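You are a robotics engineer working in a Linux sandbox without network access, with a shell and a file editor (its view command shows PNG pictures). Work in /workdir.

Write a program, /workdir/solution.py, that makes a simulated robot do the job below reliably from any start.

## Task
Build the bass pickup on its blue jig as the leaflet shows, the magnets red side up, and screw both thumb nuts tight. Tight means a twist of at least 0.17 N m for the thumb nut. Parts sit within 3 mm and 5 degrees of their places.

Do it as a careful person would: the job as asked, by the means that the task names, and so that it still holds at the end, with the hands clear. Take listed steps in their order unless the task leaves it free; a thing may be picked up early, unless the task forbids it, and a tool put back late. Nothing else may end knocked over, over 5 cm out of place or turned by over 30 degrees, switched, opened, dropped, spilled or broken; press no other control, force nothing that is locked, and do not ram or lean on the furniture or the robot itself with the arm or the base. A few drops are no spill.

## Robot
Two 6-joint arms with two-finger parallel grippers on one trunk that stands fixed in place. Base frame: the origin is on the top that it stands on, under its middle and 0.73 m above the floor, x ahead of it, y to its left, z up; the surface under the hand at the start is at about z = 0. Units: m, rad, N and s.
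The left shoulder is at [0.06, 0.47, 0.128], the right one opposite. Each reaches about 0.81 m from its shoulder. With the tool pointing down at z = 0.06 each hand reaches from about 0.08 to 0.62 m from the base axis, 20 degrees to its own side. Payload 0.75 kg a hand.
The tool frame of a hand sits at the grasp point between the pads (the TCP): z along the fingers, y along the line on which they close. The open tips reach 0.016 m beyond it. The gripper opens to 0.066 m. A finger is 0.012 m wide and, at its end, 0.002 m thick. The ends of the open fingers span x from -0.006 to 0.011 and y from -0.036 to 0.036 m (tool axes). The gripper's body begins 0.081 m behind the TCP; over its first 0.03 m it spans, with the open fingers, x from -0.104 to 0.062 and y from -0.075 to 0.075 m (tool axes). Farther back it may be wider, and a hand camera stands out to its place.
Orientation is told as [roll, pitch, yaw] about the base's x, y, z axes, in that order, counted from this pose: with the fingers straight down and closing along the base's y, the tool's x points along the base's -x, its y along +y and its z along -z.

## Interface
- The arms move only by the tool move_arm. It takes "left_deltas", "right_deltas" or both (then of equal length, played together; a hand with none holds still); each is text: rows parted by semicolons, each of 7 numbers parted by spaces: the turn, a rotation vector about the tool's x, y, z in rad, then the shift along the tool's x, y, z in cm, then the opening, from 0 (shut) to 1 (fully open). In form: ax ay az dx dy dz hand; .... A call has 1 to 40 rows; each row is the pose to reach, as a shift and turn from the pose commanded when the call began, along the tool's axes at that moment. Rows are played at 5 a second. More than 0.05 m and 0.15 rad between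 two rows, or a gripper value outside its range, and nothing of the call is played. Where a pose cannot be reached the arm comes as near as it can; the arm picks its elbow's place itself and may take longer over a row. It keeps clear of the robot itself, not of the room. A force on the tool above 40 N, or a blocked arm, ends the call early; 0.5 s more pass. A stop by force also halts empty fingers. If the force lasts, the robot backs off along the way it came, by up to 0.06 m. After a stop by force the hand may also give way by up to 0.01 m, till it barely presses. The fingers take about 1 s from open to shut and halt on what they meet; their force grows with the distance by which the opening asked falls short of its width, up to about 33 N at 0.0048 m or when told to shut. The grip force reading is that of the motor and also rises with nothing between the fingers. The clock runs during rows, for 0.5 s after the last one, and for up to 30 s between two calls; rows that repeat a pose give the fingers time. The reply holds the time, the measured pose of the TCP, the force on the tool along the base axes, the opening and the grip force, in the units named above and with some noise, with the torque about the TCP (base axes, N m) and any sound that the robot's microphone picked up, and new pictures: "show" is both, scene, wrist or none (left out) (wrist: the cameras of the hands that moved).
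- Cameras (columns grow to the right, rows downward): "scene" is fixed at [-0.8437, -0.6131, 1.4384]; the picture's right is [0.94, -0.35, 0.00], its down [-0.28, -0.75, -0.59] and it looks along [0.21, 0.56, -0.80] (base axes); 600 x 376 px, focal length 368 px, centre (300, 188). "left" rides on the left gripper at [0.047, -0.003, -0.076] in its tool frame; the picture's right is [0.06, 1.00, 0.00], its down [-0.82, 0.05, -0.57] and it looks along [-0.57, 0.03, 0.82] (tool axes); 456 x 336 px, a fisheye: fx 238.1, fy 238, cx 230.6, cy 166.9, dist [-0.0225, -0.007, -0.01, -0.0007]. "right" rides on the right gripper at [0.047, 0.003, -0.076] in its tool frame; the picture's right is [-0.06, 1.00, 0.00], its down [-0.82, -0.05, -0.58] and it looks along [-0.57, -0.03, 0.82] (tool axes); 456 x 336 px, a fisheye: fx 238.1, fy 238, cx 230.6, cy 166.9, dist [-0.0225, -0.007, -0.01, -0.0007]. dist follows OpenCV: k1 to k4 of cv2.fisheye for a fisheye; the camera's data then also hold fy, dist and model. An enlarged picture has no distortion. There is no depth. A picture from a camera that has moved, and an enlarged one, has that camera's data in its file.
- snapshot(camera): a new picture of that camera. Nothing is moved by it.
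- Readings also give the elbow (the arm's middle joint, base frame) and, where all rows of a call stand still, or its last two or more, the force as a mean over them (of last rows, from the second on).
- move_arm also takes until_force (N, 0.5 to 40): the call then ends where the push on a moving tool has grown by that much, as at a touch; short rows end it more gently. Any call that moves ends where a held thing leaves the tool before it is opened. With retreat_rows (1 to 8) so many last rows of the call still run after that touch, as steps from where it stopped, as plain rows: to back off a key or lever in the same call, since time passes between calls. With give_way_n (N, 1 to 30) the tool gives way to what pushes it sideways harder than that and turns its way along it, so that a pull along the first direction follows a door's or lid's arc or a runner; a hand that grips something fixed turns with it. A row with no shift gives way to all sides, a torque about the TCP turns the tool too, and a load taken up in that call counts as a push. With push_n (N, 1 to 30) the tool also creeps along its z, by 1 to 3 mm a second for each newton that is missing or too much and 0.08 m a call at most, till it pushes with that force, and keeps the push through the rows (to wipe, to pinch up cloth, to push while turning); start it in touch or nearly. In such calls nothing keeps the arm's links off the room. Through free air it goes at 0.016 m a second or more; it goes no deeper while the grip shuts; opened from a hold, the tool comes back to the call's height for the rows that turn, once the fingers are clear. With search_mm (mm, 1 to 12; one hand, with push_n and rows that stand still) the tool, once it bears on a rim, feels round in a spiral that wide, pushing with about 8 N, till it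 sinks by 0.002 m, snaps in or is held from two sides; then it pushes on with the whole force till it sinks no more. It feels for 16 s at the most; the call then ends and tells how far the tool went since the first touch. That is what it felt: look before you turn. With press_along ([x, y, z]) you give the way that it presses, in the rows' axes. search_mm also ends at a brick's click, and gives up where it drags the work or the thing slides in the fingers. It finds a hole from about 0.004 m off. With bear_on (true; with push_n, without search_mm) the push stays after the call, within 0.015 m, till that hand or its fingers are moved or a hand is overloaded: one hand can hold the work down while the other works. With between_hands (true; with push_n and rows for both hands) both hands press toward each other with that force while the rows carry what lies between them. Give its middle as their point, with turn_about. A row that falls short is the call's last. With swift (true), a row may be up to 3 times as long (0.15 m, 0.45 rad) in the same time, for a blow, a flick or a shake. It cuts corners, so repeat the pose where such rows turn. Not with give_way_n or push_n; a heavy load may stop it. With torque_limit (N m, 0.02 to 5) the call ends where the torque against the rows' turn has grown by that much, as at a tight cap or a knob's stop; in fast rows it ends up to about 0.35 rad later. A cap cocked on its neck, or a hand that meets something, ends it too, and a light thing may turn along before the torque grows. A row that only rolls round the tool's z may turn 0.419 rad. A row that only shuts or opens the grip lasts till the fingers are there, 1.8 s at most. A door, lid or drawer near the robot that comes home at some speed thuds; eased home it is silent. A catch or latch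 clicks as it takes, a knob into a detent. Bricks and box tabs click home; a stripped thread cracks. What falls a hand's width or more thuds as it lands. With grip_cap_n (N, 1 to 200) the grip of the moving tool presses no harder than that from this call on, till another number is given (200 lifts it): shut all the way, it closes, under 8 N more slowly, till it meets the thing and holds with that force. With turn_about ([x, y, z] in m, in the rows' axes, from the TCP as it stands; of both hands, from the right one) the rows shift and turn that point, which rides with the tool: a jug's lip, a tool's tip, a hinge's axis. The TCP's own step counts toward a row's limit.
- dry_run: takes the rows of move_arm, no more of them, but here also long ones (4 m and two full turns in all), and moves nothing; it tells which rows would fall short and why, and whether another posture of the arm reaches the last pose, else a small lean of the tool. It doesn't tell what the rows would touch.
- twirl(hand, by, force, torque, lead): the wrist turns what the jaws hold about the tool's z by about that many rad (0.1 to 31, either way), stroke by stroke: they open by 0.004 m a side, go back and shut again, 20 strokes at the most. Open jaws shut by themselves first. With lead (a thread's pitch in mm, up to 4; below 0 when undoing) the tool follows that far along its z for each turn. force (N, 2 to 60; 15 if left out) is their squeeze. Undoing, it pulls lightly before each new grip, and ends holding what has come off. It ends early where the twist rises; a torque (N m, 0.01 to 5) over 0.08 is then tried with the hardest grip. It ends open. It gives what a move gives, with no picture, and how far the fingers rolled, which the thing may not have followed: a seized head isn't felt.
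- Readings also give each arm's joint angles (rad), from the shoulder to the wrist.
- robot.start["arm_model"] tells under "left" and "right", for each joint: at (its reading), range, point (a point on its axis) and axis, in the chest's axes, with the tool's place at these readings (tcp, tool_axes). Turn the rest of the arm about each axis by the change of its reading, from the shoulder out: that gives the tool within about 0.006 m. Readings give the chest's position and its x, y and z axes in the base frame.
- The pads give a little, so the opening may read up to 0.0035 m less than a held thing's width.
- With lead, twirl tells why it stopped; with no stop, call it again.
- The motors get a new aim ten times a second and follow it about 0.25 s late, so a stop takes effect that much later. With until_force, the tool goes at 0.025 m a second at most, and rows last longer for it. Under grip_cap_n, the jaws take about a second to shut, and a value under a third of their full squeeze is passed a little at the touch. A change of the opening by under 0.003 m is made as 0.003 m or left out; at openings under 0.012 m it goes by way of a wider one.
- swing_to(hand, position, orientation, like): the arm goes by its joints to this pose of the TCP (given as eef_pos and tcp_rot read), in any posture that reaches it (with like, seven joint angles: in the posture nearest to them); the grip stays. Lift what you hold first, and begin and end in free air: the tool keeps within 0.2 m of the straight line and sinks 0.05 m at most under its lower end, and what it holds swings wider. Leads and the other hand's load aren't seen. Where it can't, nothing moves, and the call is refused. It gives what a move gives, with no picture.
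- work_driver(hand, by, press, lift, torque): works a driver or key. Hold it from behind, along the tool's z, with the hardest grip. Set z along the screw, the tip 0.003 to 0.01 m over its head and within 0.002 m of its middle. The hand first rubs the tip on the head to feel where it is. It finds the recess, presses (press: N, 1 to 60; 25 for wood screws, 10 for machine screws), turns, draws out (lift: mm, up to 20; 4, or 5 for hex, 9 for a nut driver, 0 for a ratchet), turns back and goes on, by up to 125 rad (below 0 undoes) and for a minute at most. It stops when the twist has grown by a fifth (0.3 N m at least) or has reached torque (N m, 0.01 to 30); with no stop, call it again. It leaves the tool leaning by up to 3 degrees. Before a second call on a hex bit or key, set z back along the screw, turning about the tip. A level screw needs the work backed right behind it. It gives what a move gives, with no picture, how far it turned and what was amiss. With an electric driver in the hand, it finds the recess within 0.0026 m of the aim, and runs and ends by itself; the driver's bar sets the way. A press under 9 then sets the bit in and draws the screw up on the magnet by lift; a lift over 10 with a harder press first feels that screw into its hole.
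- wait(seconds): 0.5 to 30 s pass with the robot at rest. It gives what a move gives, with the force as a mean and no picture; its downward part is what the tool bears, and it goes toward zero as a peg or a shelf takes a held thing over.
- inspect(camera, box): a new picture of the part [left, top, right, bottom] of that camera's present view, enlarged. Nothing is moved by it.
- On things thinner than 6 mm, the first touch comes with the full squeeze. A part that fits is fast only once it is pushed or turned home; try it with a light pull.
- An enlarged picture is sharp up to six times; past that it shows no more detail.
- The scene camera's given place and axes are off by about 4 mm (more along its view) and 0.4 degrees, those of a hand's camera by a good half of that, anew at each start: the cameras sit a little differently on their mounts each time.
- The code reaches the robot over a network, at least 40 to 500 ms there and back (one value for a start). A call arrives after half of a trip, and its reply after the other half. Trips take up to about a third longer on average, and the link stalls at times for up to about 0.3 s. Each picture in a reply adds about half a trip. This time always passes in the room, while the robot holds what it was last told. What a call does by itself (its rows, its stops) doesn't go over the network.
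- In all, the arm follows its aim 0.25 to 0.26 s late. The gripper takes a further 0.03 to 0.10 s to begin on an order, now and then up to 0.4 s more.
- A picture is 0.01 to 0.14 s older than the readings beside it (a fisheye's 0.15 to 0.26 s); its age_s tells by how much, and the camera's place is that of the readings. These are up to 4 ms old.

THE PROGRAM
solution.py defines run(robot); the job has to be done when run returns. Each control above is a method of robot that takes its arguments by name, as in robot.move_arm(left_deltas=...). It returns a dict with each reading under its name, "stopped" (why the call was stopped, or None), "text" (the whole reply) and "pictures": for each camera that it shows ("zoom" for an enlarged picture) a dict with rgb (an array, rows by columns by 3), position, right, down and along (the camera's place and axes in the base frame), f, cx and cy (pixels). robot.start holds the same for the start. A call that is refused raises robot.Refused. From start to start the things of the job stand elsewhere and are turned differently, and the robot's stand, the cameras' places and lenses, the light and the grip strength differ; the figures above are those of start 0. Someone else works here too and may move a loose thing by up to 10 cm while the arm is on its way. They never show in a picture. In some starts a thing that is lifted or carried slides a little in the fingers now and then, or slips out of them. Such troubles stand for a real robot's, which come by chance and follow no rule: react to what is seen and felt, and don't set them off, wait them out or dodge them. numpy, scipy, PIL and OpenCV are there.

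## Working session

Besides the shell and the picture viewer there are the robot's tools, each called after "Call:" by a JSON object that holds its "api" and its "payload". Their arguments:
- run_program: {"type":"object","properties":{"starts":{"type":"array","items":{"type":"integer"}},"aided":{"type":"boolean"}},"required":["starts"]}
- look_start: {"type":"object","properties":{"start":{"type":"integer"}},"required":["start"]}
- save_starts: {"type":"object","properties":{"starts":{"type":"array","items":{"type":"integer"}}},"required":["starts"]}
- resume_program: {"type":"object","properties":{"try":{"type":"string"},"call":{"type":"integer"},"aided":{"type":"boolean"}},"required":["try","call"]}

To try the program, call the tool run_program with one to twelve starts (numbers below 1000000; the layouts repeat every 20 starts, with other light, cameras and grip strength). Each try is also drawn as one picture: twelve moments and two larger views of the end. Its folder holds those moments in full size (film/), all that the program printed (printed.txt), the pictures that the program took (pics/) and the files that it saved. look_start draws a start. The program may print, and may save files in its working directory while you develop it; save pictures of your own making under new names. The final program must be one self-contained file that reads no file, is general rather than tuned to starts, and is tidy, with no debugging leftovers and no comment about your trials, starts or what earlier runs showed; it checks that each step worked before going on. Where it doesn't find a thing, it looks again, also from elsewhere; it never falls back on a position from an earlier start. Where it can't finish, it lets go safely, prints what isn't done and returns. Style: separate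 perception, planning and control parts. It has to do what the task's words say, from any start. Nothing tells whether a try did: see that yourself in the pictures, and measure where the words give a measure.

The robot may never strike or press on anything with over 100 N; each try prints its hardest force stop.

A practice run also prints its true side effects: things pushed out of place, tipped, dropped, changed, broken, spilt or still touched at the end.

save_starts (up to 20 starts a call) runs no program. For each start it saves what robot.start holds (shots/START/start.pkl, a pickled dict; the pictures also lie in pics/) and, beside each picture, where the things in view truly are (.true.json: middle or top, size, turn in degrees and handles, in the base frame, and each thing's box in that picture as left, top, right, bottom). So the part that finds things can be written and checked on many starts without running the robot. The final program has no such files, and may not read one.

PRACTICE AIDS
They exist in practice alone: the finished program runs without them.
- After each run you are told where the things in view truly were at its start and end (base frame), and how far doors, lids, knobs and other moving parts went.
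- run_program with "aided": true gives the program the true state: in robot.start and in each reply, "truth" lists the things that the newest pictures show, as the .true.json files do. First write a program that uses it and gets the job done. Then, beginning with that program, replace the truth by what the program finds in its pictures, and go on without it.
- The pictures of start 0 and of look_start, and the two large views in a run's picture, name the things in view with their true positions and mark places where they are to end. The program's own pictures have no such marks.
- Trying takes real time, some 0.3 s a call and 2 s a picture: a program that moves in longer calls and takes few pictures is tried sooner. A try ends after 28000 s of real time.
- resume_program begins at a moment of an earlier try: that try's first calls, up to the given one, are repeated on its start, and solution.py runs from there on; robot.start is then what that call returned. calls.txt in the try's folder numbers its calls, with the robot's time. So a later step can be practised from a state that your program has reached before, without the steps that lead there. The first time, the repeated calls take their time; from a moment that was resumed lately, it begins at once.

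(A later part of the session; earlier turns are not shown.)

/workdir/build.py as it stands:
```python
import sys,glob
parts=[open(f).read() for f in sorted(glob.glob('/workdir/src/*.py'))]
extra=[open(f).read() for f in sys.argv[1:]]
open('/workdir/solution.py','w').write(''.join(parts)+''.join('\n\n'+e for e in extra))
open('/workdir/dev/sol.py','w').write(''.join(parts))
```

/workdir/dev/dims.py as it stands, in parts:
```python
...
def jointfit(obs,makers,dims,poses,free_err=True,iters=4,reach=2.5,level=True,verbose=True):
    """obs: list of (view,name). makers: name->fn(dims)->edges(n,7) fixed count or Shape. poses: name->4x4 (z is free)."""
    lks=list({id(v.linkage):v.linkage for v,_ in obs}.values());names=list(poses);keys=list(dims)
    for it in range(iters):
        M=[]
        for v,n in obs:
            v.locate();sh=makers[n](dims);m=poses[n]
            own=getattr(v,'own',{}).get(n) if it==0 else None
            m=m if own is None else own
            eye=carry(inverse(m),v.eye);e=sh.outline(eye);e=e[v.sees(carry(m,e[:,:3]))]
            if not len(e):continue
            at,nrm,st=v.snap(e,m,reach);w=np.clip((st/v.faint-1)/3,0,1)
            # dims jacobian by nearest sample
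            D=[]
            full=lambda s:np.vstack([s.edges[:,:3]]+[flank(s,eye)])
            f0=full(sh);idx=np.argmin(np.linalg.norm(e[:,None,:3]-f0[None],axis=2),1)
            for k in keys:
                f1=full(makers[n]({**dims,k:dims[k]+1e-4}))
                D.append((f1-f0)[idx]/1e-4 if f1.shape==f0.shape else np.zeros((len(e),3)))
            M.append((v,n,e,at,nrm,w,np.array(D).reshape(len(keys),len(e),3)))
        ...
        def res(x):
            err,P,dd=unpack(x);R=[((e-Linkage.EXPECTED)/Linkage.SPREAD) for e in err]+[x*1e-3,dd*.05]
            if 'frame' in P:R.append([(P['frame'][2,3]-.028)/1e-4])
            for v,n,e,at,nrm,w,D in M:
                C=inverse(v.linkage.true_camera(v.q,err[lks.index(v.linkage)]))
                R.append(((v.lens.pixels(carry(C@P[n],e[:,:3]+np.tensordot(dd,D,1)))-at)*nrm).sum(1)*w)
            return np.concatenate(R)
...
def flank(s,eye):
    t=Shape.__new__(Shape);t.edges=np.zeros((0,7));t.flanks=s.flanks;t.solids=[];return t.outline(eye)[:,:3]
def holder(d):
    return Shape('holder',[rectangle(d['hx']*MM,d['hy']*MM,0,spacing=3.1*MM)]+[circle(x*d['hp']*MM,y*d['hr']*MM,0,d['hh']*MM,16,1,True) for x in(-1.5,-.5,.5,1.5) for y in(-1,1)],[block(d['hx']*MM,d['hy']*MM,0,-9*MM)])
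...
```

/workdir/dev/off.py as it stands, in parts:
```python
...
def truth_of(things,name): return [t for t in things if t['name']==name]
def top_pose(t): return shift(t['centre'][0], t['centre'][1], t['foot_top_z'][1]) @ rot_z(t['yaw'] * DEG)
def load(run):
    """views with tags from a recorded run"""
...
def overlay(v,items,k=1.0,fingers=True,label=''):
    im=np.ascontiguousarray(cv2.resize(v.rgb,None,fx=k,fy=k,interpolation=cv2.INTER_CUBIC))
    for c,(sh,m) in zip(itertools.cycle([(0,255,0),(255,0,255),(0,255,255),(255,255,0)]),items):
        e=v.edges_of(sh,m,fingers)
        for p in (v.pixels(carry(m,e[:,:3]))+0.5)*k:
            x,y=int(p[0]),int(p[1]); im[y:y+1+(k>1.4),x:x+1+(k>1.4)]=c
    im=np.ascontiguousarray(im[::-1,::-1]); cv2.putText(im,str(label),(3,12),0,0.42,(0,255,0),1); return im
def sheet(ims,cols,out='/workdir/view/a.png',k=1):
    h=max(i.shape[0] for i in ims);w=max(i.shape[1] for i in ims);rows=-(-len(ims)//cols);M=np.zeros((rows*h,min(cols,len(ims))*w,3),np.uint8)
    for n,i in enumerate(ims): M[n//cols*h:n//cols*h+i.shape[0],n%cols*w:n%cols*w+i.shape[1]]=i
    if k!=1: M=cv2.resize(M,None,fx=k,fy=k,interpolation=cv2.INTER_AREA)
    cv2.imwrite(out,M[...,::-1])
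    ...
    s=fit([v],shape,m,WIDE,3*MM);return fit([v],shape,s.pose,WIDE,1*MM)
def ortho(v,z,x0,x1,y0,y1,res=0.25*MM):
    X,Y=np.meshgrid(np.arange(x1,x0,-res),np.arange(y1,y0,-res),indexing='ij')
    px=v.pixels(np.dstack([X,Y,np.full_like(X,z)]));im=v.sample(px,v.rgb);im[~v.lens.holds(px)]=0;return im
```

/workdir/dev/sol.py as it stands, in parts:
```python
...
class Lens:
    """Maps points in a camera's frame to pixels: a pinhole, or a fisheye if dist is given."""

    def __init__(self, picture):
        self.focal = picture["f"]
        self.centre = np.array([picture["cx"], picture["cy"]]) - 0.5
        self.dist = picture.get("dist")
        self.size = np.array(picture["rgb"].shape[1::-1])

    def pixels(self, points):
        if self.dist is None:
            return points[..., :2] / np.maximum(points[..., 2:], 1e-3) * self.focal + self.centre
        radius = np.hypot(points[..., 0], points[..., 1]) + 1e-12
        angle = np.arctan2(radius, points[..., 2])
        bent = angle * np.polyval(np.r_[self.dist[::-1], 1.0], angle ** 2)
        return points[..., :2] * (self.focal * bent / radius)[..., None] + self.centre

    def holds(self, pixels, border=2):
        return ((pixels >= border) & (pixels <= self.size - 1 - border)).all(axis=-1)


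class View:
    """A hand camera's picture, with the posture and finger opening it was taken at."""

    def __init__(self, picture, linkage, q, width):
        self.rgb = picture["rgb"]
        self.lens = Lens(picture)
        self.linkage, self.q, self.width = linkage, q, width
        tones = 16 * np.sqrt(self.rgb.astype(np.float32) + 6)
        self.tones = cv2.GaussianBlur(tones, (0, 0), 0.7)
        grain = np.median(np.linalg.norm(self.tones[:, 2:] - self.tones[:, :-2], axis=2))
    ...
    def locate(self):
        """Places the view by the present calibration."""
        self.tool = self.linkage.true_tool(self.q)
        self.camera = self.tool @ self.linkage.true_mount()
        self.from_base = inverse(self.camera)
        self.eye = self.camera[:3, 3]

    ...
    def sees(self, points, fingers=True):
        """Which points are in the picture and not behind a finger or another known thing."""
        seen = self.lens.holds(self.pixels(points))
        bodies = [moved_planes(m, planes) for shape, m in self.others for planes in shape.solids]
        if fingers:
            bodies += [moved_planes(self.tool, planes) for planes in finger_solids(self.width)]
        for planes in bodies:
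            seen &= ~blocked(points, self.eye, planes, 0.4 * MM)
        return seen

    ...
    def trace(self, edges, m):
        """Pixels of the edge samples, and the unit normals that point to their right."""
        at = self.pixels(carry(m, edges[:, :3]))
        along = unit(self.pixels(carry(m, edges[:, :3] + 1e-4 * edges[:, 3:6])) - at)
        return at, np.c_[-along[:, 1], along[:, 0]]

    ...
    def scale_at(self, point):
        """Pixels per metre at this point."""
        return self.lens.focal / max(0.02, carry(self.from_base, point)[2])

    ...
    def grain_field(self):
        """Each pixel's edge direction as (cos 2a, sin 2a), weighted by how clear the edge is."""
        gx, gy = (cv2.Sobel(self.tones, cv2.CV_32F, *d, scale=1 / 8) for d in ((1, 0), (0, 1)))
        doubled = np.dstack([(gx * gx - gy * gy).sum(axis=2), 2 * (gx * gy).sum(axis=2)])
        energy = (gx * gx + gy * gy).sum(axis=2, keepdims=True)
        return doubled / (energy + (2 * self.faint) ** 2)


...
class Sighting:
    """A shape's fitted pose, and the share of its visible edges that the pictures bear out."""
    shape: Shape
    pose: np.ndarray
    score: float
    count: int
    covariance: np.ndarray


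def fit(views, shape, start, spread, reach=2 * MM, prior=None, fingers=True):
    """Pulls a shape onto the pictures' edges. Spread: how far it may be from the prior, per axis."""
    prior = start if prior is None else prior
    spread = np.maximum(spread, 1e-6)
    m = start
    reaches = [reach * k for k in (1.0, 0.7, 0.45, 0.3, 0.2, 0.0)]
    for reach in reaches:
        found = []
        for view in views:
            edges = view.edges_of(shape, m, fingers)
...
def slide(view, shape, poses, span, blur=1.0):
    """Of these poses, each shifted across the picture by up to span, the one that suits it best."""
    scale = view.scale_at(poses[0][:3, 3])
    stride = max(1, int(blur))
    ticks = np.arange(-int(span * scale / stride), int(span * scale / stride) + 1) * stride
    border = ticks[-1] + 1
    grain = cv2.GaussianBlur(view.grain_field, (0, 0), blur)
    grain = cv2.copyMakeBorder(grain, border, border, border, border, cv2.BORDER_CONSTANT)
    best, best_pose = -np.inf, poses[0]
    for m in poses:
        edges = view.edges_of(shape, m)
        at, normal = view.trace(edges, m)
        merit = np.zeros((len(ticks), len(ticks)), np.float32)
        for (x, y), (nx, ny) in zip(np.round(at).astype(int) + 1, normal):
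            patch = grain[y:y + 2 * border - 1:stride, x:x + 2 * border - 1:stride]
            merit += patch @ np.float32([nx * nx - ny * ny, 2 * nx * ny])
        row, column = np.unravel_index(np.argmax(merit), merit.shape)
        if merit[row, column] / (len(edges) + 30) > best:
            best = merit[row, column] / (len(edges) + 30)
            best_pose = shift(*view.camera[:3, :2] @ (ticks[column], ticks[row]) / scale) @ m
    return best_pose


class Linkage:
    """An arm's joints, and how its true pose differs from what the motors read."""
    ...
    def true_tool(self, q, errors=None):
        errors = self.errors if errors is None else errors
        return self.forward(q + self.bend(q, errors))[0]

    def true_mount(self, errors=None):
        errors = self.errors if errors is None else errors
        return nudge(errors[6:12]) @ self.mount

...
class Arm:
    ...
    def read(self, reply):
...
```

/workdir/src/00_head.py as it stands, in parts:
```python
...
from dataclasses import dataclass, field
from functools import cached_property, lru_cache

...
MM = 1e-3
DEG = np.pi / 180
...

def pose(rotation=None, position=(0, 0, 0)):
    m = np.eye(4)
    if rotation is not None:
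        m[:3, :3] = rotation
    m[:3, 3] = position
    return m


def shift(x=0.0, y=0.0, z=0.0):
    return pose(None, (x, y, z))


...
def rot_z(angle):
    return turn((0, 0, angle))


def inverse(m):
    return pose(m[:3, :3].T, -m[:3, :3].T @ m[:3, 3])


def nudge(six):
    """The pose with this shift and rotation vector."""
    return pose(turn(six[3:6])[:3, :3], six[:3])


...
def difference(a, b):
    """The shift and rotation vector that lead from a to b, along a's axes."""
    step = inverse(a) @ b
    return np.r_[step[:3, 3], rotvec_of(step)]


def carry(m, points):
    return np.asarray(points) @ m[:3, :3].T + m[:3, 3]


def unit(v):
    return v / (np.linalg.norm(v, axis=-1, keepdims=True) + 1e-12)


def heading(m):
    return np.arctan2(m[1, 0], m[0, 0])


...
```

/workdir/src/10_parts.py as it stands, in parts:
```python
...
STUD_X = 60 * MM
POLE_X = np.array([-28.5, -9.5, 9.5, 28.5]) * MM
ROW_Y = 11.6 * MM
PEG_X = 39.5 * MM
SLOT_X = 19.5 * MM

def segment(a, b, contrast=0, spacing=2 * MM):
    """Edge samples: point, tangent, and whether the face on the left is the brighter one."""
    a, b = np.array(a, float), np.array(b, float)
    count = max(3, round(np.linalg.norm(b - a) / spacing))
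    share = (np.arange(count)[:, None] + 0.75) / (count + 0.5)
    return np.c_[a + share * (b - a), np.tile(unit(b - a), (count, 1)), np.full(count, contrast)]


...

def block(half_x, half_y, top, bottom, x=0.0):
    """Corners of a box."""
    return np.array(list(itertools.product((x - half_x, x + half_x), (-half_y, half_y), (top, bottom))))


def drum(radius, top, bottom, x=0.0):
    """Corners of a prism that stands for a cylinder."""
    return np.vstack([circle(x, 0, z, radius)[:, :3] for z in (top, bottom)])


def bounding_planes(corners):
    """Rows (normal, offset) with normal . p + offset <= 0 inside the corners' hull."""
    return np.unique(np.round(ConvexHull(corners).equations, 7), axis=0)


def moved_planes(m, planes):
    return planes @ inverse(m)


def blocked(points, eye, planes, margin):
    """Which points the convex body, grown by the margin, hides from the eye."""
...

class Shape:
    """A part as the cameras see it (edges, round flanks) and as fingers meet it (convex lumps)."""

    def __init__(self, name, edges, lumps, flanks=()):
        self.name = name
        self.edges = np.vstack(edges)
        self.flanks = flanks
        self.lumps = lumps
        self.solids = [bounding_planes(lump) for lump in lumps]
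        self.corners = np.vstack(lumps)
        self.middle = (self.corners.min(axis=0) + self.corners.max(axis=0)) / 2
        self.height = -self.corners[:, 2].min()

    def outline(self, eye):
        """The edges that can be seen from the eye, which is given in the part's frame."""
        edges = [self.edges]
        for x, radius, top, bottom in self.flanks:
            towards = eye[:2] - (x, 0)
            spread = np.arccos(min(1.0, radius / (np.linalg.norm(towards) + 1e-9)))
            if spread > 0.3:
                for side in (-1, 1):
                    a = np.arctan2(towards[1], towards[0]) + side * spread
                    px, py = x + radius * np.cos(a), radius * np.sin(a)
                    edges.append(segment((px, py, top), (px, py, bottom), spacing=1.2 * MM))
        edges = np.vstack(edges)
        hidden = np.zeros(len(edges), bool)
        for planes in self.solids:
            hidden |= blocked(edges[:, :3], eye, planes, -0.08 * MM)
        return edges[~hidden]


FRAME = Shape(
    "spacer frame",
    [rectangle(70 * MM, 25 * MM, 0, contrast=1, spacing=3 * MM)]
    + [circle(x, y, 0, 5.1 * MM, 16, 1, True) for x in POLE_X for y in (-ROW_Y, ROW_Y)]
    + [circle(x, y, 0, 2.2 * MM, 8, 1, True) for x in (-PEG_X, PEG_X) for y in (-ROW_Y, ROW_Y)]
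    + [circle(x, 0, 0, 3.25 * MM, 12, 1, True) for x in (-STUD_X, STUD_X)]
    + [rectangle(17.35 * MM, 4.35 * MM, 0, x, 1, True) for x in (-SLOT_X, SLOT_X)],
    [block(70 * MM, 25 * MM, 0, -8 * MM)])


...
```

View /workdir/view/a.png

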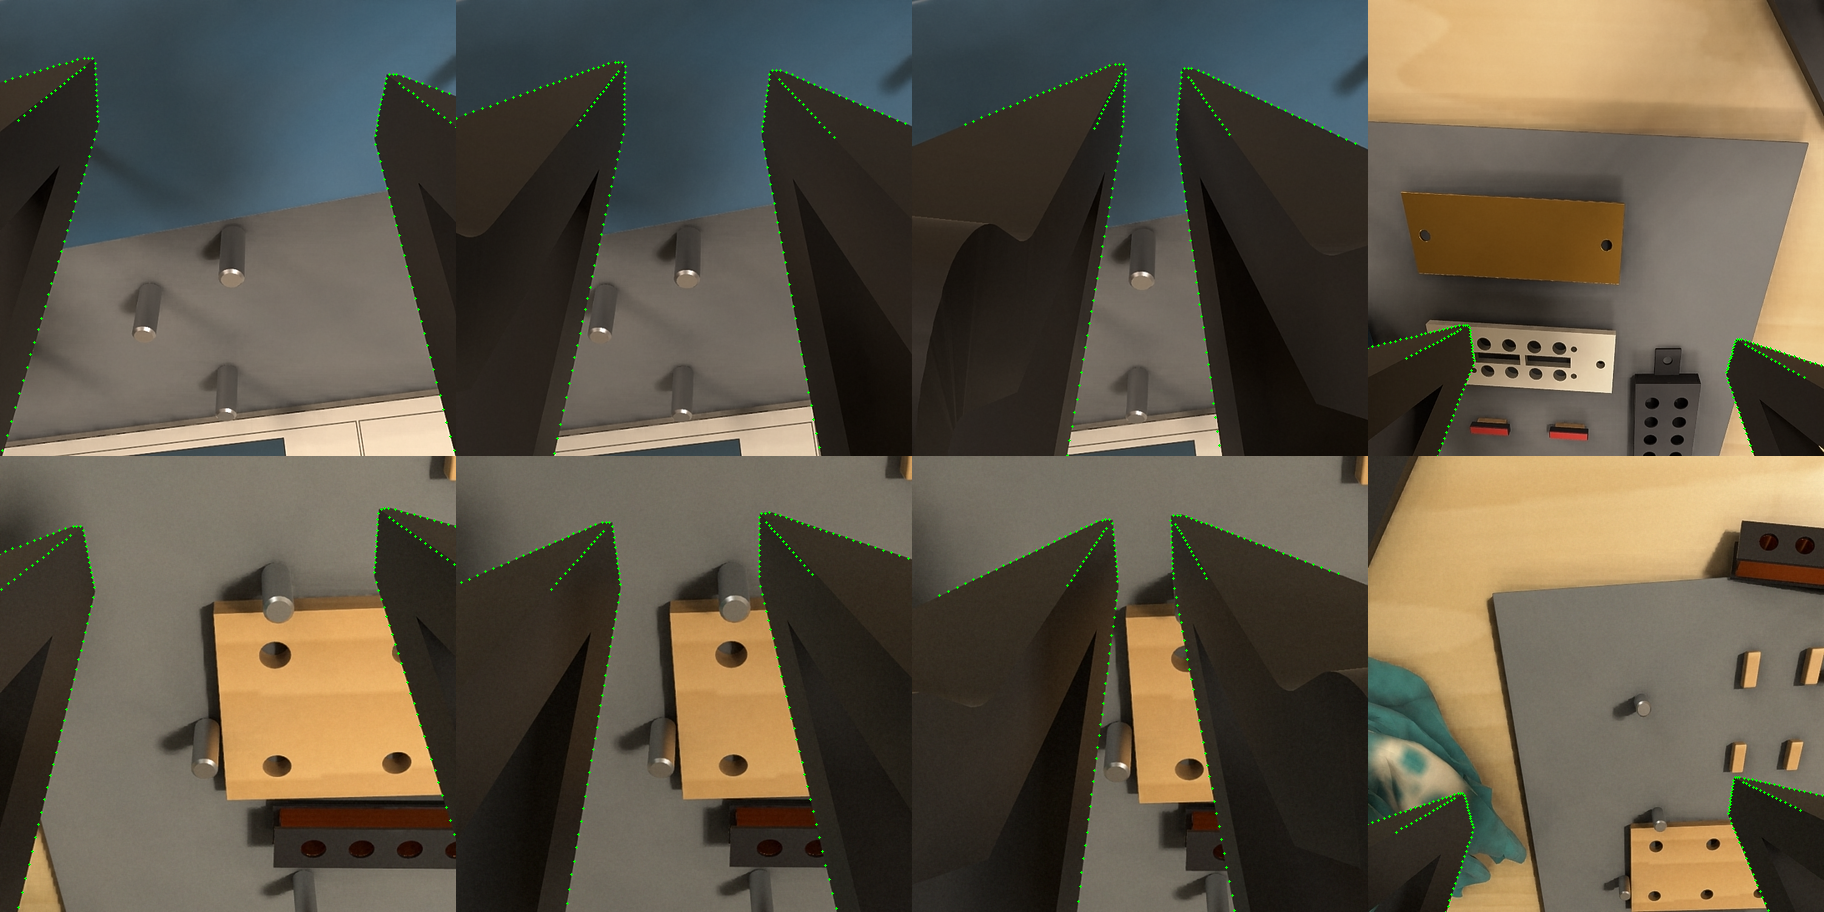

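```bash
cd /workdir; python3 - <<'E'
import pickle,collections
S=collections.defaultdict(set)
for i in range(20):
    import json,glob
    for f in glob.glob(f'shots/{i}/pics/*scene*.true.json'):
        T=json.load(open(f))
        for t in (T if isinstance(T,list) else T['things']):
            S[t['name']].add((tuple(t['size']),tuple(t['foot_top_z']),t['tilt']))
for k,v in S.items():print(k,sorted(v)[:40 if 'coil' in k else 8])
E
ls runs; ls runs/00[5-8]*/ | head -40
```

```text
baseplate [((0.14, 0.05, 0.002), (0.02, 0.023), 0)]
spacer frame [((0.14, 0.05, 0.008), (0.02, 0.028), 0)]
bar magnet [((0.034, 0.008, 0.008), (0.019, 0.027), 0)]
wound coil [((0.088, 0.022, 0.018), (-0.003, 0.034), 39), ((0.088, 0.022, 0.018), (-0.002, 0.036), 13), ((0.088, 0.022, 0.018), (-0.001, 0.032), 10), ((0.088, 0.022, 0.018), (0.0, 0.018), 180), ((0.088, 0.022, 0.018), (0.0, 0.022), 90), ((0.088, 0.022, 0.018), (0.002, 0.038), 12), ((0.088, 0.022, 0.018), (0.004, 0.031), 6), ((0.088, 0.022, 0.018), (0.005, 0.031), 5), ((0.088, 0.022, 0.018), (0.005, 0.032), 9), ((0.088, 0.022, 0.018), (0.006, 0.031), 7), ((0.088, 0.022, 0.018), (0.008, 0.033), 22), ((0.088, 0.022, 0.018), (0.008, 0.034), 26), ((0.088, 0.022, 0.018), (0.008, 0.04), 19), ((0.088, 0.022, 0.018), (0.009, 0.035), 30), ((0.088, 0.022, 0.018), (0.009, 0.036), 33), ((0.088, 0.022, 0.018), (0.012, 0.03), 0), ((0.088, 0.022, 0.018), (0.012, 0.035), 3), ((0.088, 0.022, 0.018), (0.012, 0.036), 4), ((0.088, 0.022, 0.018), (0.016, 0.034), 0), ((0.088, 0.022, 0.018), (0.017, 0.035), 0)]
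pole piece [((0.01, 0.01, 0.025), (-0.002, 0.011), 90), ((0.01, 0.01, 0.025), (0.0, 0.025), 0), ((0.01, 0.01, 0.025), (0.012, 0.037), 0)]
pickup cover [((0.14, 0.051, 0.016), (0.012, 0.028), 0)]
thumb nut [((0.024, 0.024, 0.026), (-0.007, 0.028), 71), ((0.024, 0.024, 0.026), (0.0, 0.026), 0), ((0.024, 0.024, 0.026), (0.012, 0.038), 0)]
002_start1
003_start0
004_start0
005_start0
005_start13
006_start0
006_start21
006_start42
007_start2
008_start2
009_start0
009_start1
009_start2
009_start6
runs/005_start0/:
calls.txt
film
film.png
log.pkl
pics
printed.txt
solution.py

runs/005_start13/:
calls.txt
film
film.png
log.pkl
pics
printed.txt
solution.py

runs/006_start0/:
calls.txt
film
film.png
log.pkl
model.pkl
pics
printed.txt
solution.py

runs/006_start21/:
calls.txt
film
film.png
log.pkl
model.pkl
pics
printed.txt
solution.py

runs/006_start42/:
calls.txt
```

```bash
cd /workdir; python3 - <<'E'
s=open('src/10_parts.py').read()
a=s.index('def segment(');b=s.index('def block(')
s=s[:a]+'''def segment(a, b, contrast=0, rim=False, spacing=2 * MM):
    """Edge samples: point, tangent, contrast (1: the face on the left is the brighter one),
    and whether they show only as a rim against what lies behind the part."""
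    a, b = np.array(a, float), np.array(b, float)
    count = max(3, round(np.linalg.norm(b - a) / spacing))
    share = (np.arange(count)[:, None] + 0.75) / (count + 0.5)
    return np.c_[a + share * (b - a), np.tile([*unit(b - a), contrast, rim], (count, 1))]


def rectangle(half_x, half_y, z, x=0.0, hole=False, **kind):
    corners = [(x + sx * half_x, sy * half_y, z) for sx, sy in ((-1, -1), (1, -1), (1, 1), (-1, 1))]
    corners = corners[::-1] if hole else corners
    return np.vstack([segment(a, b, **kind) for a, b in zip(corners, corners[1:] + corners[:1])])


def uprights(half_x, half_y, top, bottom, **kind):
    return np.vstack([segment((sx * half_x, sy * half_y, top), (sx * half_x, sy * half_y, bottom), **kind)
                      for sx in (-1, 1) for sy in (-1, 1)])


def circle(x, y, z, radius, count=16, hole=False, contrast=0, rim=False):
    a = (np.arange(count) + 0.5) * 2 * np.pi / count
    way = -1 if hole else 1
    return np.c_[x + radius * np.cos(a), y + radius * np.sin(a), np.full(count, z),
                 -way * np.sin(a), way * np.cos(a), np.tile([0, contrast, rim], (count, 1))]


'''+s[b:s.index('class Shape:')]+'''class Shape:
    """A part as the cameras see it (edges, round flanks) and as fingers meet it (convex lumps)."""

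    def __init__(self, name, edges, lumps, flanks=(), tone="colour"):
        self.name = name
        self.edges = np.vstack(edges)
        self.flanks = flanks
        self.lumps = lumps
        self.tone = tone
        self.solids = [bounding_planes(lump) for lump in lumps]
        self.corners = np.vstack(lumps)
        self.middle = (self.corners.min(axis=0) + self.corners.max(axis=0)) / 2
        self.height = -self.corners[:, 2].min()

    def outline(self, eye):
        """The edges that can be seen from the eye, which is given in the part's frame."""
        edges = [self.edges]
        for x, radius, top, bottom in self.flanks:
            towards = eye[:2] - (x, 0)
            spread = np.arccos(min(1.0, radius / (np.linalg.norm(towards) + 1e-9)))
            if spread > 0.3:
                for side in (-1, 1):
                    a = np.arctan2(towards[1], towards[0]) + side * spread
                    px, py = x + radius * np.cos(a), radius * np.sin(a)
                    edges.append(segment((px, py, top), (px, py, bottom), spacing=1.2 * MM))
        edges = np.vstack(edges)
        probes = edges[:, :3] + 3 * MM * edges[:, 7:] * unit(edges[:, :3] - eye)
        hidden = np.zeros(len(edges), bool)
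        for planes in self.solids:
            hidden |= blocked(probes, eye, planes, -0.08 * MM)
        return edges[~hidden]


JIG = Shape(
    "jig",
    [rectangle(84.6 * MM, 44.6 * MM, z, contrast=1, rim=True, spacing=3 * MM) for z in (0, -20 * MM)]
    + [circle(x, 0, 29 * MM, 2 * MM, 10, contrast=-1) for x in (-STUD_X, STUD_X)],
    [block(84.6 * MM, 44.6 * MM, 0, -20 * MM)]
    + [drum(2 * MM, 29 * MM, 0, x) for x in (-STUD_X, STUD_X)],
    [(x, 2.9 * MM, 27 * MM, 16 * MM) for x in (-STUD_X, STUD_X)], tone="blue")

HOLDER = Shape(
    "wooden holder",
    [rectangle(87.5 * MM, 42 * MM, 0, spacing=3 * MM)]
    + [circle(x * MM, y * MM, 0, 5.25 * MM, 16, True, 1) for x in (-67.5, -22.5, 22.5, 67.5) for y in (-25, 25)],
    [block(87.5 * MM, 42 * MM, 0, -8 * MM)])

FRAME = Shape(
    "spacer frame",
    [rectangle(70 * MM, 25 * MM, 0, contrast=1, spacing=3 * MM)]
    + [circle(x, y, 0, 5.1 * MM, 16, True, 1) for x in POLE_X for y in (-ROW_Y, ROW_Y)]
    + [circle(x, y, 0, 2.2 * MM, 8, True, 1) for x in (-PEG_X, PEG_X) for y in (-ROW_Y, ROW_Y)]
    + [circle(x, 0, 0, 3.25 * MM, 12, True, 1) for x in (-STUD_X, STUD_X)]
    + [rectangle(17.35 * MM, 4.35 * MM, 0, x, True, contrast=1) for x in (-SLOT_X, SLOT_X)],
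    [block(70 * MM, 25 * MM, 0, -8 * MM)])

FINGERTIP = np.array([3.55, 0, 16.0]) * MM      # midway between the fingers' ends, in the tool frame


def finger_corner(width, side, near, outer, back):
    """A corner of a wedge finger's cross-section, so far back from its end."""
    x = 5.0 * MM + 0.19 * back if near else -5.0 * MM - 0.355 * back
    y = width / 2 - 0.1 * MM + 0.1 * back + outer * (1.7 * MM + 0.375 * back)
    return FINGERTIP + (x, side * y, -back)


@lru_cache(maxsize=256)
def fingers(width):
    """Both fingers at this opening, in the tool frame."""
    edges, lumps = [], []
    for side in (-1, 1):
        corner = partial(finger_corner, width, side)
        edges += [segment(corner(1, 0, 0), corner(0, 0, 0), spacing=0.8 * MM),
                  segment(corner(1, 0, 0), corner(1, 1, 0)),
                  segment(corner(0, 0, 0), corner(0, 0, 35 * MM), spacing=1.2 * MM),
                  segment(corner(1, 1, 0), corner(1, 1, 25 * MM), spacing=1.2 * MM)]
        lumps.append(np.array([corner(*c) for c in itertools.product((0, 1), (0, 1), (0, 75 * MM))]))
    return Shape("fingers", edges, lumps)
'''
open('src/10_parts.py','w').write(s)
s=open('src/00_head.py').read()
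s=s.replace('cached_property, lru_cache','cached_property, lru_cache, partial')
open('src/00_head.py','w').write(s)
E
cat > src/20_vision.py <<'E'


# ======================================================================================
# Perception
# ======================================================================================

def camera_pose(picture):
    axes = np.array([picture["right"], picture["down"], picture["along"]]).T
    return pose(Rotation.from_matrix(axes).as_matrix(), picture["position"])


class Lens:
    """Maps points in a camera's frame to pixels: a pinhole, or a fisheye if dist is given."""

    def __init__(self, picture):
        self.focal = picture["f"]
        self.centre = np.array([picture["cx"], picture["cy"]]) - 0.5
        self.dist = picture.get("dist")
        self.size = np.array(picture["rgb"].shape[1::-1])

    def pixels(self, points):
        if self.dist is None:
            return points[..., :2] / np.maximum(points[..., 2:], 1e-3) * self.focal + self.centre
        radius = np.hypot(points[..., 0], points[..., 1]) + 1e-12
        angle = np.arctan2(radius, points[..., 2])
        bent = angle * np.polyval(np.r_[self.dist[::-1], 1.0], angle ** 2)
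        return points[..., :2] * (self.focal * bent / radius)[..., None] + self.centre

    def holds(self, pixels, border=2):
        return ((pixels >= border) & (pixels <= self.size - 1 - border)).all(axis=-1)


def sample(image, pixels):
    grid = pixels.astype(np.float32)
    values = cv2.remap(image, grid[..., 0], grid[..., 1], cv2.INTER_LINEAR, borderMode=cv2.BORDER_REPLICATE)
    return values.reshape(*pixels.shape[:-1], -1)


class Tones:
    """A picture prepared for finding edges: in all its colours, or by blueness alone."""

    def __init__(self, rgb, tone):
        image = cv2.GaussianBlur(16 * np.sqrt(rgb.astype(np.float32) + 6), (0, 0), 0.7)
        if tone == "blue":
            image = 200 * (image[..., 2:] - image[..., :1]) / image.mean(axis=2, keepdims=True)
        self.image = image
        self.faint = max(1.2, 1.1 * np.median(np.linalg.norm(image[:, 2:] - image[:, :-2], axis=2)))

    @cached_property
    def grain(self):
        """Each pixel's edge direction as (cos 2a, sin 2a), weighted by how clear the edge is."""
        gx, gy = (np.atleast_3d(cv2.Sobel(self.image, cv2.CV_32F, *d, scale=1 / 8)) for d in ((1, 0), (0, 1)))
        doubled = np.dstack([(gx * gx - gy * gy).sum(axis=2), 2 * (gx * gy).sum(axis=2)])
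        energy = (gx * gx + gy * gy).sum(axis=2, keepdims=True)
        return doubled / (energy + (2 * self.faint) ** 2)


class View:
    """A hand camera's picture, with the posture and finger opening it was taken at."""

    def __init__(self, picture, linkage, q, width):
        self.rgb = picture["rgb"]
        self.lens = Lens(picture)
        self.linkage, self.q, self.width = linkage, q, width
        self.tones = lru_cache(partial(Tones, self.rgb))
        self.others = []
        self.locate()

    def locate(self):
        """Places the view by the present calibration."""
        self.tool = self.linkage.true_tool(self.q)
        self.camera = self.tool @ self.linkage.true_mount()
        self.from_base = inverse(self.camera)
        self.eye = self.camera[:3, 3]

    def pixels(self, points):
        return self.lens.pixels(carry(self.from_base, points))

    def sees(self, points, past=None):
        """Which points are in the picture and not behind a finger or another known thing."""
        seen = self.lens.holds(self.pixels(points))
        for shape, m in self.others + [(fingers(self.width), self.tool)]:
            for planes in shape.solids if shape is not past else ():
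                seen &= ~blocked(points, self.eye, moved_planes(m, planes), 0.4 * MM)
        return seen

    def edges_of(self, shape, m):
        edges = shape.outline(carry(inverse(m), self.eye))
        return edges[self.sees(carry(m, edges[:, :3]), shape if shape.name == "fingers" else None)]

    def trace(self, edges, m):
        """Pixels of the edge samples, and the unit normals that point to their right."""
        at = self.pixels(carry(m, edges[:, :3]))
        along = unit(self.pixels(carry(m, edges[:, :3] + 1e-4 * edges[:, 3:6])) - at)
        return at, np.c_[-along[:, 1], along[:, 0]]

    def snap(self, shape, edges, m, reach):
        """Looks across each edge sample for the picture's edge: pixel, normal, clearness."""
        tones = self.tones(shape.tone)
        at, normal = self.trace(edges, m)
        along = np.c_[normal[:, 1], -normal[:, 0]]
        offsets = np.arange(-np.ceil(reach) - 1, np.ceil(reach) + 1.1, 0.5)
        lines = at[:, None] + normal[:, None] * offsets[:, None]
        profile = sum(sample(tones.image, lines + k * along[:, None]) for k in (-1, 0, 1)) / 3
        change = (profile[:, 2:] - profile[:, :-2]) / tones.faint
        strength = np.linalg.norm(change, axis=2) * (edges[:, 6:7] * change.sum(axis=2) <= 0)
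        before, here, after = strength[:, :-2], strength[:, 1:-1], strength[:, 2:]
        offsets = offsets[2:-2]
        peaks = here * ((here >= after) & (here > before))
        merit = peaks / (peaks + 4) * np.exp(-0.5 * (offsets / (0.7 * reach)) ** 2)
        best = (np.arange(len(edges)), np.argmax(merit, axis=1))
        bend = np.minimum(before[best] - 2 * here[best] + after[best], -1e-6)
        offset = offsets[best[1]] + np.clip(0.25 * (before[best] - after[best]) / bend, -0.25, 0.25)
        return at + normal * offset[:, None], normal, peaks[best]

    def scale_at(self, point):
        """Pixels per metre at this point."""
        return self.lens.focal / max(0.02, carry(self.from_base, point)[2])


@dataclass
class Sighting:
    """A shape's fitted pose, and the share of its visible edges that the pictures bear out."""
    shape: Shape
    pose: np.ndarray
    score: float
    count: int
    covariance: np.ndarray


def fit(views, shape, start, spread, reach=2 * MM, prior=None):
    """Pulls a shape onto the pictures' edges. Spread: how far it may be from the prior, per axis."""
    prior = start if prior is None else prior
    spread = np.maximum(spread, 1e-6)
    m = start
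    for share in (1.0, 0.7, 0.45, 0.3, 0.2, 0.0):
        found = []
        for view in views:
            edges = view.edges_of(shape, m)
            if len(edges):
                span = np.clip(share * reach * view.scale_at(m[:3, 3]), 2.0, 40.0)
                found.append((view, edges, span, *view.snap(shape, edges, m, span)))
        if not found:
            return Sighting(shape, m, 0.0, 0, np.diag(spread ** 2))

        def misses(trial):
            return np.concatenate([((view.pixels(carry(trial, edges[:, :3])) - at) * normal).sum(axis=1)
                                   for view, edges, _, at, normal, _ in found])

        clear = np.concatenate([clearness for *_, clearness in found])
        trust = np.clip((clear - 1) / 3, 0, 1)
        softness = np.concatenate([np.full(len(edges), max(0.45, span / 5)) for _, edges, span, *_ in found])
        miss = misses(m)
        slopes = np.array([(misses(m @ nudge(1e-5 * e)) - miss) / 1e-5 for e in np.eye(6)]).T
        away = difference(prior, m)
        step = np.zeros(6)
        for widen in (2.5, 1.5, 1.0, 1.0):
            weights = trust / (1 + ((miss + slopes @ step) / (widen * softness)) ** 2) ** 2 / (3 * softness) ** 2
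            covariance = np.linalg.inv(slopes.T @ (weights[:, None] * slopes) + np.diag(spread ** -2.0))
            step = -covariance @ (slopes.T @ (weights * miss) + away / spread ** 2)
        m = m @ nudge(step)
    hits = np.clip(clear - 1, 0, 1) * np.exp(-0.5 * (misses(m) / 0.9) ** 2)
    return Sighting(shape, m, float(hits.mean()), len(hits), covariance)


def slide(view, shape, poses, span, blur=1.0):
    """Of these poses, each shifted across the picture by up to span, the one that suits it best."""
    scale = view.scale_at(poses[0][:3, 3])
    stride = max(1, int(blur))
    ticks = np.arange(-int(span * scale / stride), int(span * scale / stride) + 1) * stride
    border = ticks[-1] + 1
    grain = cv2.GaussianBlur(view.tones(shape.tone).grain, (0, 0), blur)
    grain = cv2.copyMakeBorder(grain, border, border, border, border, cv2.BORDER_CONSTANT)
    best, best_pose = -np.inf, poses[0]
    for m in poses:
        edges = view.edges_of(shape, m)
        at, normal = view.trace(edges, m)
        merit = np.zeros((len(ticks), len(ticks)), np.float32)
        for (x, y), (nx, ny) in zip(np.round(at).astype(int) + 1, normal):
            patch = grain[y:y + 2 * border - 1:stride, x:x + 2 * border - 1:stride]
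            merit += patch @ np.float32([nx * nx - ny * ny, 2 * nx * ny])
        row, column = np.unravel_index(np.argmax(merit), merit.shape)
        if merit[row, column] / (len(edges) + 30) > best:
            best = merit[row, column] / (len(edges) + 30)
            best_pose = shift(*view.camera[:3, :2] @ (ticks[column], ticks[row]) / scale) @ m
    return best_pose


LOOSE = np.r_[[0.02] * 3, [0.1] * 3]


def acquire(view, shape, rough, span, swing):
    """Fits a shape that may be off by this span and by this swing about its own z."""
    turns = np.linspace(-swing, swing, 1 + 2 * round(swing / 0.035))
    m = slide(view, shape, [rough @ rot_z(a) for a in turns], span, 2.0)
    return fit([view], shape, fit([view], shape, m, LOOSE, 3 * MM).pose, LOOSE, 1 * MM)
E
cat > src/35_calib.py <<'E'


def calibrate(records, places):
    """Finds the arms' errors from sightings of the fingers and of level things at rest.

    Records are (view, sighting) pairs. Places map a shape to its rough pose, whose height is
    taken as known; they are returned refined.
    """
    linkages = list({id(view.linkage): view.linkage for view, _ in records}.values())
    size = len(Linkage.SPREAD)
    floor = np.diag(np.r_[[0.15 * MM] * 3, [1e-3] * 3] ** 2)
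    seen = [(view, sighting.shape, view.from_base @ sighting.pose,
             np.linalg.inv(np.linalg.cholesky(sighting.covariance / 4 + floor))) for view, sighting in records]

    def unpack(x):
        errors = Linkage.EXPECTED + x[:size * len(linkages)].reshape(-1, size) * Linkage.SPREAD
        moves = x[size * len(linkages):].reshape(-1, 4) * (0.1, 0.1, 0.5 * MM, 0.5)
        return errors, {shape: shift(*move[:3]) @ m @ rot_z(move[3]) for (shape, m), move in zip(places.items(), moves)}

    def misses(x):
        errors, poses = unpack(x)
        rows = [x]
        for view, shape, relative, weight in seen:
            own = errors[linkages.index(view.linkage)]
            tool = view.linkage.true_tool(view.q, own)
            rows.append(weight @ difference(tool @ view.linkage.true_mount(own) @ relative, poses.get(shape, tool)))
        return np.concatenate(rows)

    x = least_squares(misses, np.zeros(size * len(linkages) + 4 * len(places)), max_nfev=4).x
    errors, poses = unpack(least_squares(misses, x, loss="cauchy", f_scale=2.5, max_nfev=8).x)
    for linkage, found in zip(linkages, errors):
        linkage.errors = found
    return poses
E
python3 build.py; cd dev; python3 - <<'E'
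s=open('off.py').read()
a=s.index('WIDE=');b=s.index('def ortho')
s=s[:a]+s[b:]
s=s.replace("im=v.sample(px,v.rgb)","im=sample(v.rgb,px)").replace("e=v.edges_of(sh,m,fingers)","e=v.edges_of(sh,m)")
open('off.py','w').write(s)
s=open('dims.py').read()
s=s.replace("at,nrm,st=v.snap(e,m,reach);w=np.clip((st/v.faint-1)/3,0,1)","at,nrm,st=v.snap(sh,e,m,reach);w=np.clip((st-1)/3,0,1)").replace("np.zeros((0,7))","np.zeros((0,8))")
s=s.replace("eye=carry(inverse(m),v.eye);e=sh.outline(eye);e=e[v.sees(carry(m,e[:,:3]))]","eye=carry(inverse(m),v.eye);e=v.edges_of(sh,m)")
s=s.replace("R=[((e-Linkage.EXPECTED)/Linkage.SPREAD) for e in err]","R=[((e-getattr(l,'held',Linkage.EXPECTED))/(Linkage.SPREAD*getattr(l,'tight',1))) for l,e in zip(lks,err)]")
s=s[:s.index('def holder(d)')]
open('dims.py','w').write(s)
E
cat > cal.py <<'E'
from dims import *
def cal(run,use=('frame','holder','jig')):
    st,arms,V=load(run);F=top_pose(truth_of(st['truth'],'spacer frame')[0])
    P={FRAME:F,JIG:shift(.32,F[1,3]-.205,.039)@rot_z(-np.pi/2),HOLDER:shift(.365,F[1,3]-.415,.020)@rot_z(-np.pi/2)};S={'frame':FRAME,'jig':JIG,'holder':HOLDER}
    rec=[(v,acquire(v,S[v.tag],P[S[v.tag]],.04,.14)) for v in V if v.tag in use]
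    rec+=[(v,acquire(v,fingers(v.width),v.tool,.008,0)) for v in V if v.tag=='finger' and v.width>.03]
    P=calibrate(rec,P)
    for v in V:v.locate()
    return st,arms,V,P,rec
def jig(d):
    return Shape('jig',[rectangle(d['jx']*MM,d['jy']*MM,0,contrast=1,rim=True,spacing=3.1*MM),rectangle(d['bx']*MM,d['by']*MM,-d['jh']*MM,contrast=1,rim=True,spacing=3.1*MM)]+[circle(x,0,d['tip']*MM,d['tr']*MM,10,contrast=-1,rim=True) for x in(-STUD_X,STUD_X)],
      [np.vstack([block(d['jx']*MM,d['jy']*MM,0,0),block(d['bx']*MM,d['by']*MM,-d['jh']*MM,-d['jh']*MM)])],[(x,d['sr']*MM,26*MM,17*MM) for x in(-STUD_X,STUD_X)],tone='blue')
def holder(d):
    return Shape('holder',[rectangle(d['hx']*MM,d['hy']*MM,0,spacing=3.1*MM)]+[circle(x*d['hp']*MM,y*d['hr']*MM,0,d['hh']*MM,16,True,1) for x in(-1.5,-.5,.5,1.5) for y in(-1,1)],[block(d['hx']*MM,d['hy']*MM,0,-9*MM)])
if __name__=='__main__':
  for run in '0126':
    st,arms,V,P,rec=cal('009_start'+run);print([round(s.score,2) for v,s in rec]);print([(a.linkage.errors*1e3).round(1) for a in arms.values()])
    print({k.name:np.r_[m[:3,3]*1e3,heading(m)/DEG].round(1).tolist() for k,m in P.items()})
    for a in arms.values():a.linkage.held=Linkage.EXPECTED.copy();a.linkage.held[6:12]=a.linkage.errors[6:12];a.linkage.tight=np.r_[[1]*6,[.1]*3,[.3]*3,[.3]*3]
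    d=dict(hx=87.5,hy=42.,hp=45.,hr=25.,hh=5.3,jx=84.5,jy=44.5,bx=84.5,by=44.5,jh=20,tip=29.,tr=2.,sr=3.)
    Q={'frame':P[FRAME],'jig':P[JIG],'holder':P[HOLDER]};mk={'frame':lambda d:FRAME,'jig':jig,'holder':holder}
    obs=[(v,v.tag) for v in V if v.tag in Q]+[(v,'jig') for v in V if v.tag=='survey' and v.sees(P[JIG][None,:3,3])[0]]
    d,Q=jointfit(obs,mk,d,Q,iters=2,reach=10,verbose=False);d,Q=jointfit(obs,mk,d,Q,iters=3)
    if run=='0':sheet([overlay(v,[(mk[v.tag](d),Q[v.tag])]) for v in V if v.tag in('jig',)]+[(np.clip(V[8].tones('blue').image*2+128,0,255).astype(np.uint8)*np.ones(3,np.uint8))[::-1,::-1]],3)
E
time python3 cal.py
```

```text
[0.99, 0.96, 0.99, 0.97, 0.97, 0.99, 0.88, 0.5, 0.87, 0.98, 0.98, 0.98, 0.98, 0.99, 0.67, 0.58, 0.87, 0.97, 0.97]
[array([  2.4,  -7.8,  -1.9,  23.9,  -0.4, -62. ,   2.4,   0.9,  -3.5,   0.8,  -2.7,  -3.8,  16.2,  11.5,  -9.5]), array([-15.8, -22.1,  19.2,  -2. ,  29.4, -22. ,   0.8,  -0.7,   0.3,   3.3,   1.3,   3.3,  24.5,  12. , -14. ])]
{'spacer frame': [312.4, 236.4, 29.2, -90.3], 'jig': [315.0, 31.1, 38.7, -90.3], 'wooden holder': [359.0, -185.4, 20.1, -90.3]}
med px 0.19 {'hx': 87.87, 'hy': 42.11, 'hp': 45.2, 'hr': 25.09, 'hh': 5.34, 'jx': 84.86, 'jy': 45.01, 'bx': 84.92, 'by': 45.25, 'jh': 18.32, 'tip': 27.24, 'tr': 3.08, 'sr': 3.13} {'frame': [309.8, 236.1, 28.0, -91.0], 'jig': [312.0, 31.4, 37.8, -90.9], 'holder': [357.9, -182.2, 19.7, -90.9]}
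[0.97, 0.91, 0.97, 0.95, 0.92, 0.93, 0.67, 0.86, 0.88, 0.97, 0.96, 0.95, 0.96, 0.97, 0.93, 0.86, 0.82, 0.97, 0.98]
[array([  6.9,  -6.4,  -6.7,  -5.5,   0.8, -16. ,   4.4,   3.1,  -1. ,  -0.4,   0.7,  -7.6,  24.6,  10.2,  30.6]), array([ 13.6,   2.8,  -7.2, -28.1,  -6.3,  38.8,  -0.1,  -1.8,   3.3,   1.6,   3.1,   1.6,  -7. ,   9.6, -38.3])]
{'spacer frame': [314.8, 239.4, 28.6, -90.5], 'jig': [319.5, 35.1, 38.6, -90.5], 'wooden holder': [367.7, -177.1, 21.2, -90.5]}
med px 0.24 {'hx': 87.35, 'hy': 41.97, 'hp': 44.89, 'hr': 24.94, 'hh': 5.09, 'jx': 85.12, 'jy': 45.12, 'bx': 84.99, 'by': 45.04, 'jh': 18.96, 'tip': 26.95, 'tr': 3.11, 'sr': 3.02} {'frame': [314.5, 238.7, 28.1, -90.1], 'jig': [318.6, 34.2, 37.3, -90.2], 'holder': [366.5, -177.7, 22.3, -90.1]}
[0.98, 0.95, 0.99, 0.96, 0.98, 0.98, 0.87, 0.8, 0.91, 0.99, 0.95, 0.99, 0.98, 0.98, 0.99, 0.85, 0.72, 0.98, 0.95]
[array([ -4.1, -10.5,   0.4,  23.5, -16.9, -27.4,   2.4,  -1.1,  -0.6,  -1.2,  -0.2,   3.6,  15.6,   8.8, -20. ]), array([-10.4, -15.6,   9.8,  32.4, -23.1, -17.8,  -0.5,   1.9,  -2.2,  -3.9,  -3.4,   1.4,  13.9,   9.7,  -4. ])]
{'spacer frame': [317.2, 238.8, 28.6, -89.9], 'jig': [322.0, 34.4, 38.7, -90.0], 'wooden holder': [368.6, -177.3, 20.6, -90.0]}
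med px 0.22 {'hx': 87.45, 'hy': 41.96, 'hp': 44.99, 'hr': 25.0, 'hh': 5.31, 'jx': 85.05, 'jy': 45.09, 'bx': 85.29, 'by': 45.11, 'jh': 18.44, 'tip': 27.12, 'tr': 3.1, 'sr': 3.09} {'frame': [316.9, 239.3, 28.1, -90.2], 'jig': [321.9, 34.4, 37.1, -90.2], 'holder': [368.5, -177.5, 20.7, -90.0]}
[0.96, 0.96, 0.99, 0.98, 0.96, 0.98, 0.67, 0.8, 0.86, 0.99, 0.98, 0.99, 0.98, 0.99, 0.66, 0.59, 0.83, 0.97, 0.98]
[array([ 11.4,  -4.2,  -3.8,   5. , -17.2,  19.4,  -3.7,  -1.6,   5.6,  -0.2,  -1.2,  -0.9,  15. ,   9.3,   1.9]), array([ -0.1,  -2.9,   3.7, -18.2,  19.5,  16.2,   2.8,   1.7,  -0.5,   2.3,   0.3,   6.4,   5.1,   9.5, -12.4])]
{'spacer frame': [315.6, 237.2, 28.0, -90.6], 'jig': [317.6, 32.6, 39.0, -90.5], 'wooden holder': [363.1, -180.1, 20.1, -90.4]}
med px 0.25 {'hx': 87.31, 'hy': 41.94, 'hp': 44.94, 'hr': 24.97, 'hh': 5.25, 'jx': 85.28, 'jy': 45.26, 'bx': 85.1, 'by': 44.97, 'jh': 19.24, 'tip': 27.02, 'tr': 3.05, 'sr': 3.15} {'frame': [315.0, 237.3, 28.0, -90.9], 'jig': [317.5, 32.3, 37.5, -90.7], 'holder': [362.3, -180.6, 20.5, -90.4]}
real	0m44.495s
user	0m53.742s
sys	0m0.400s
```

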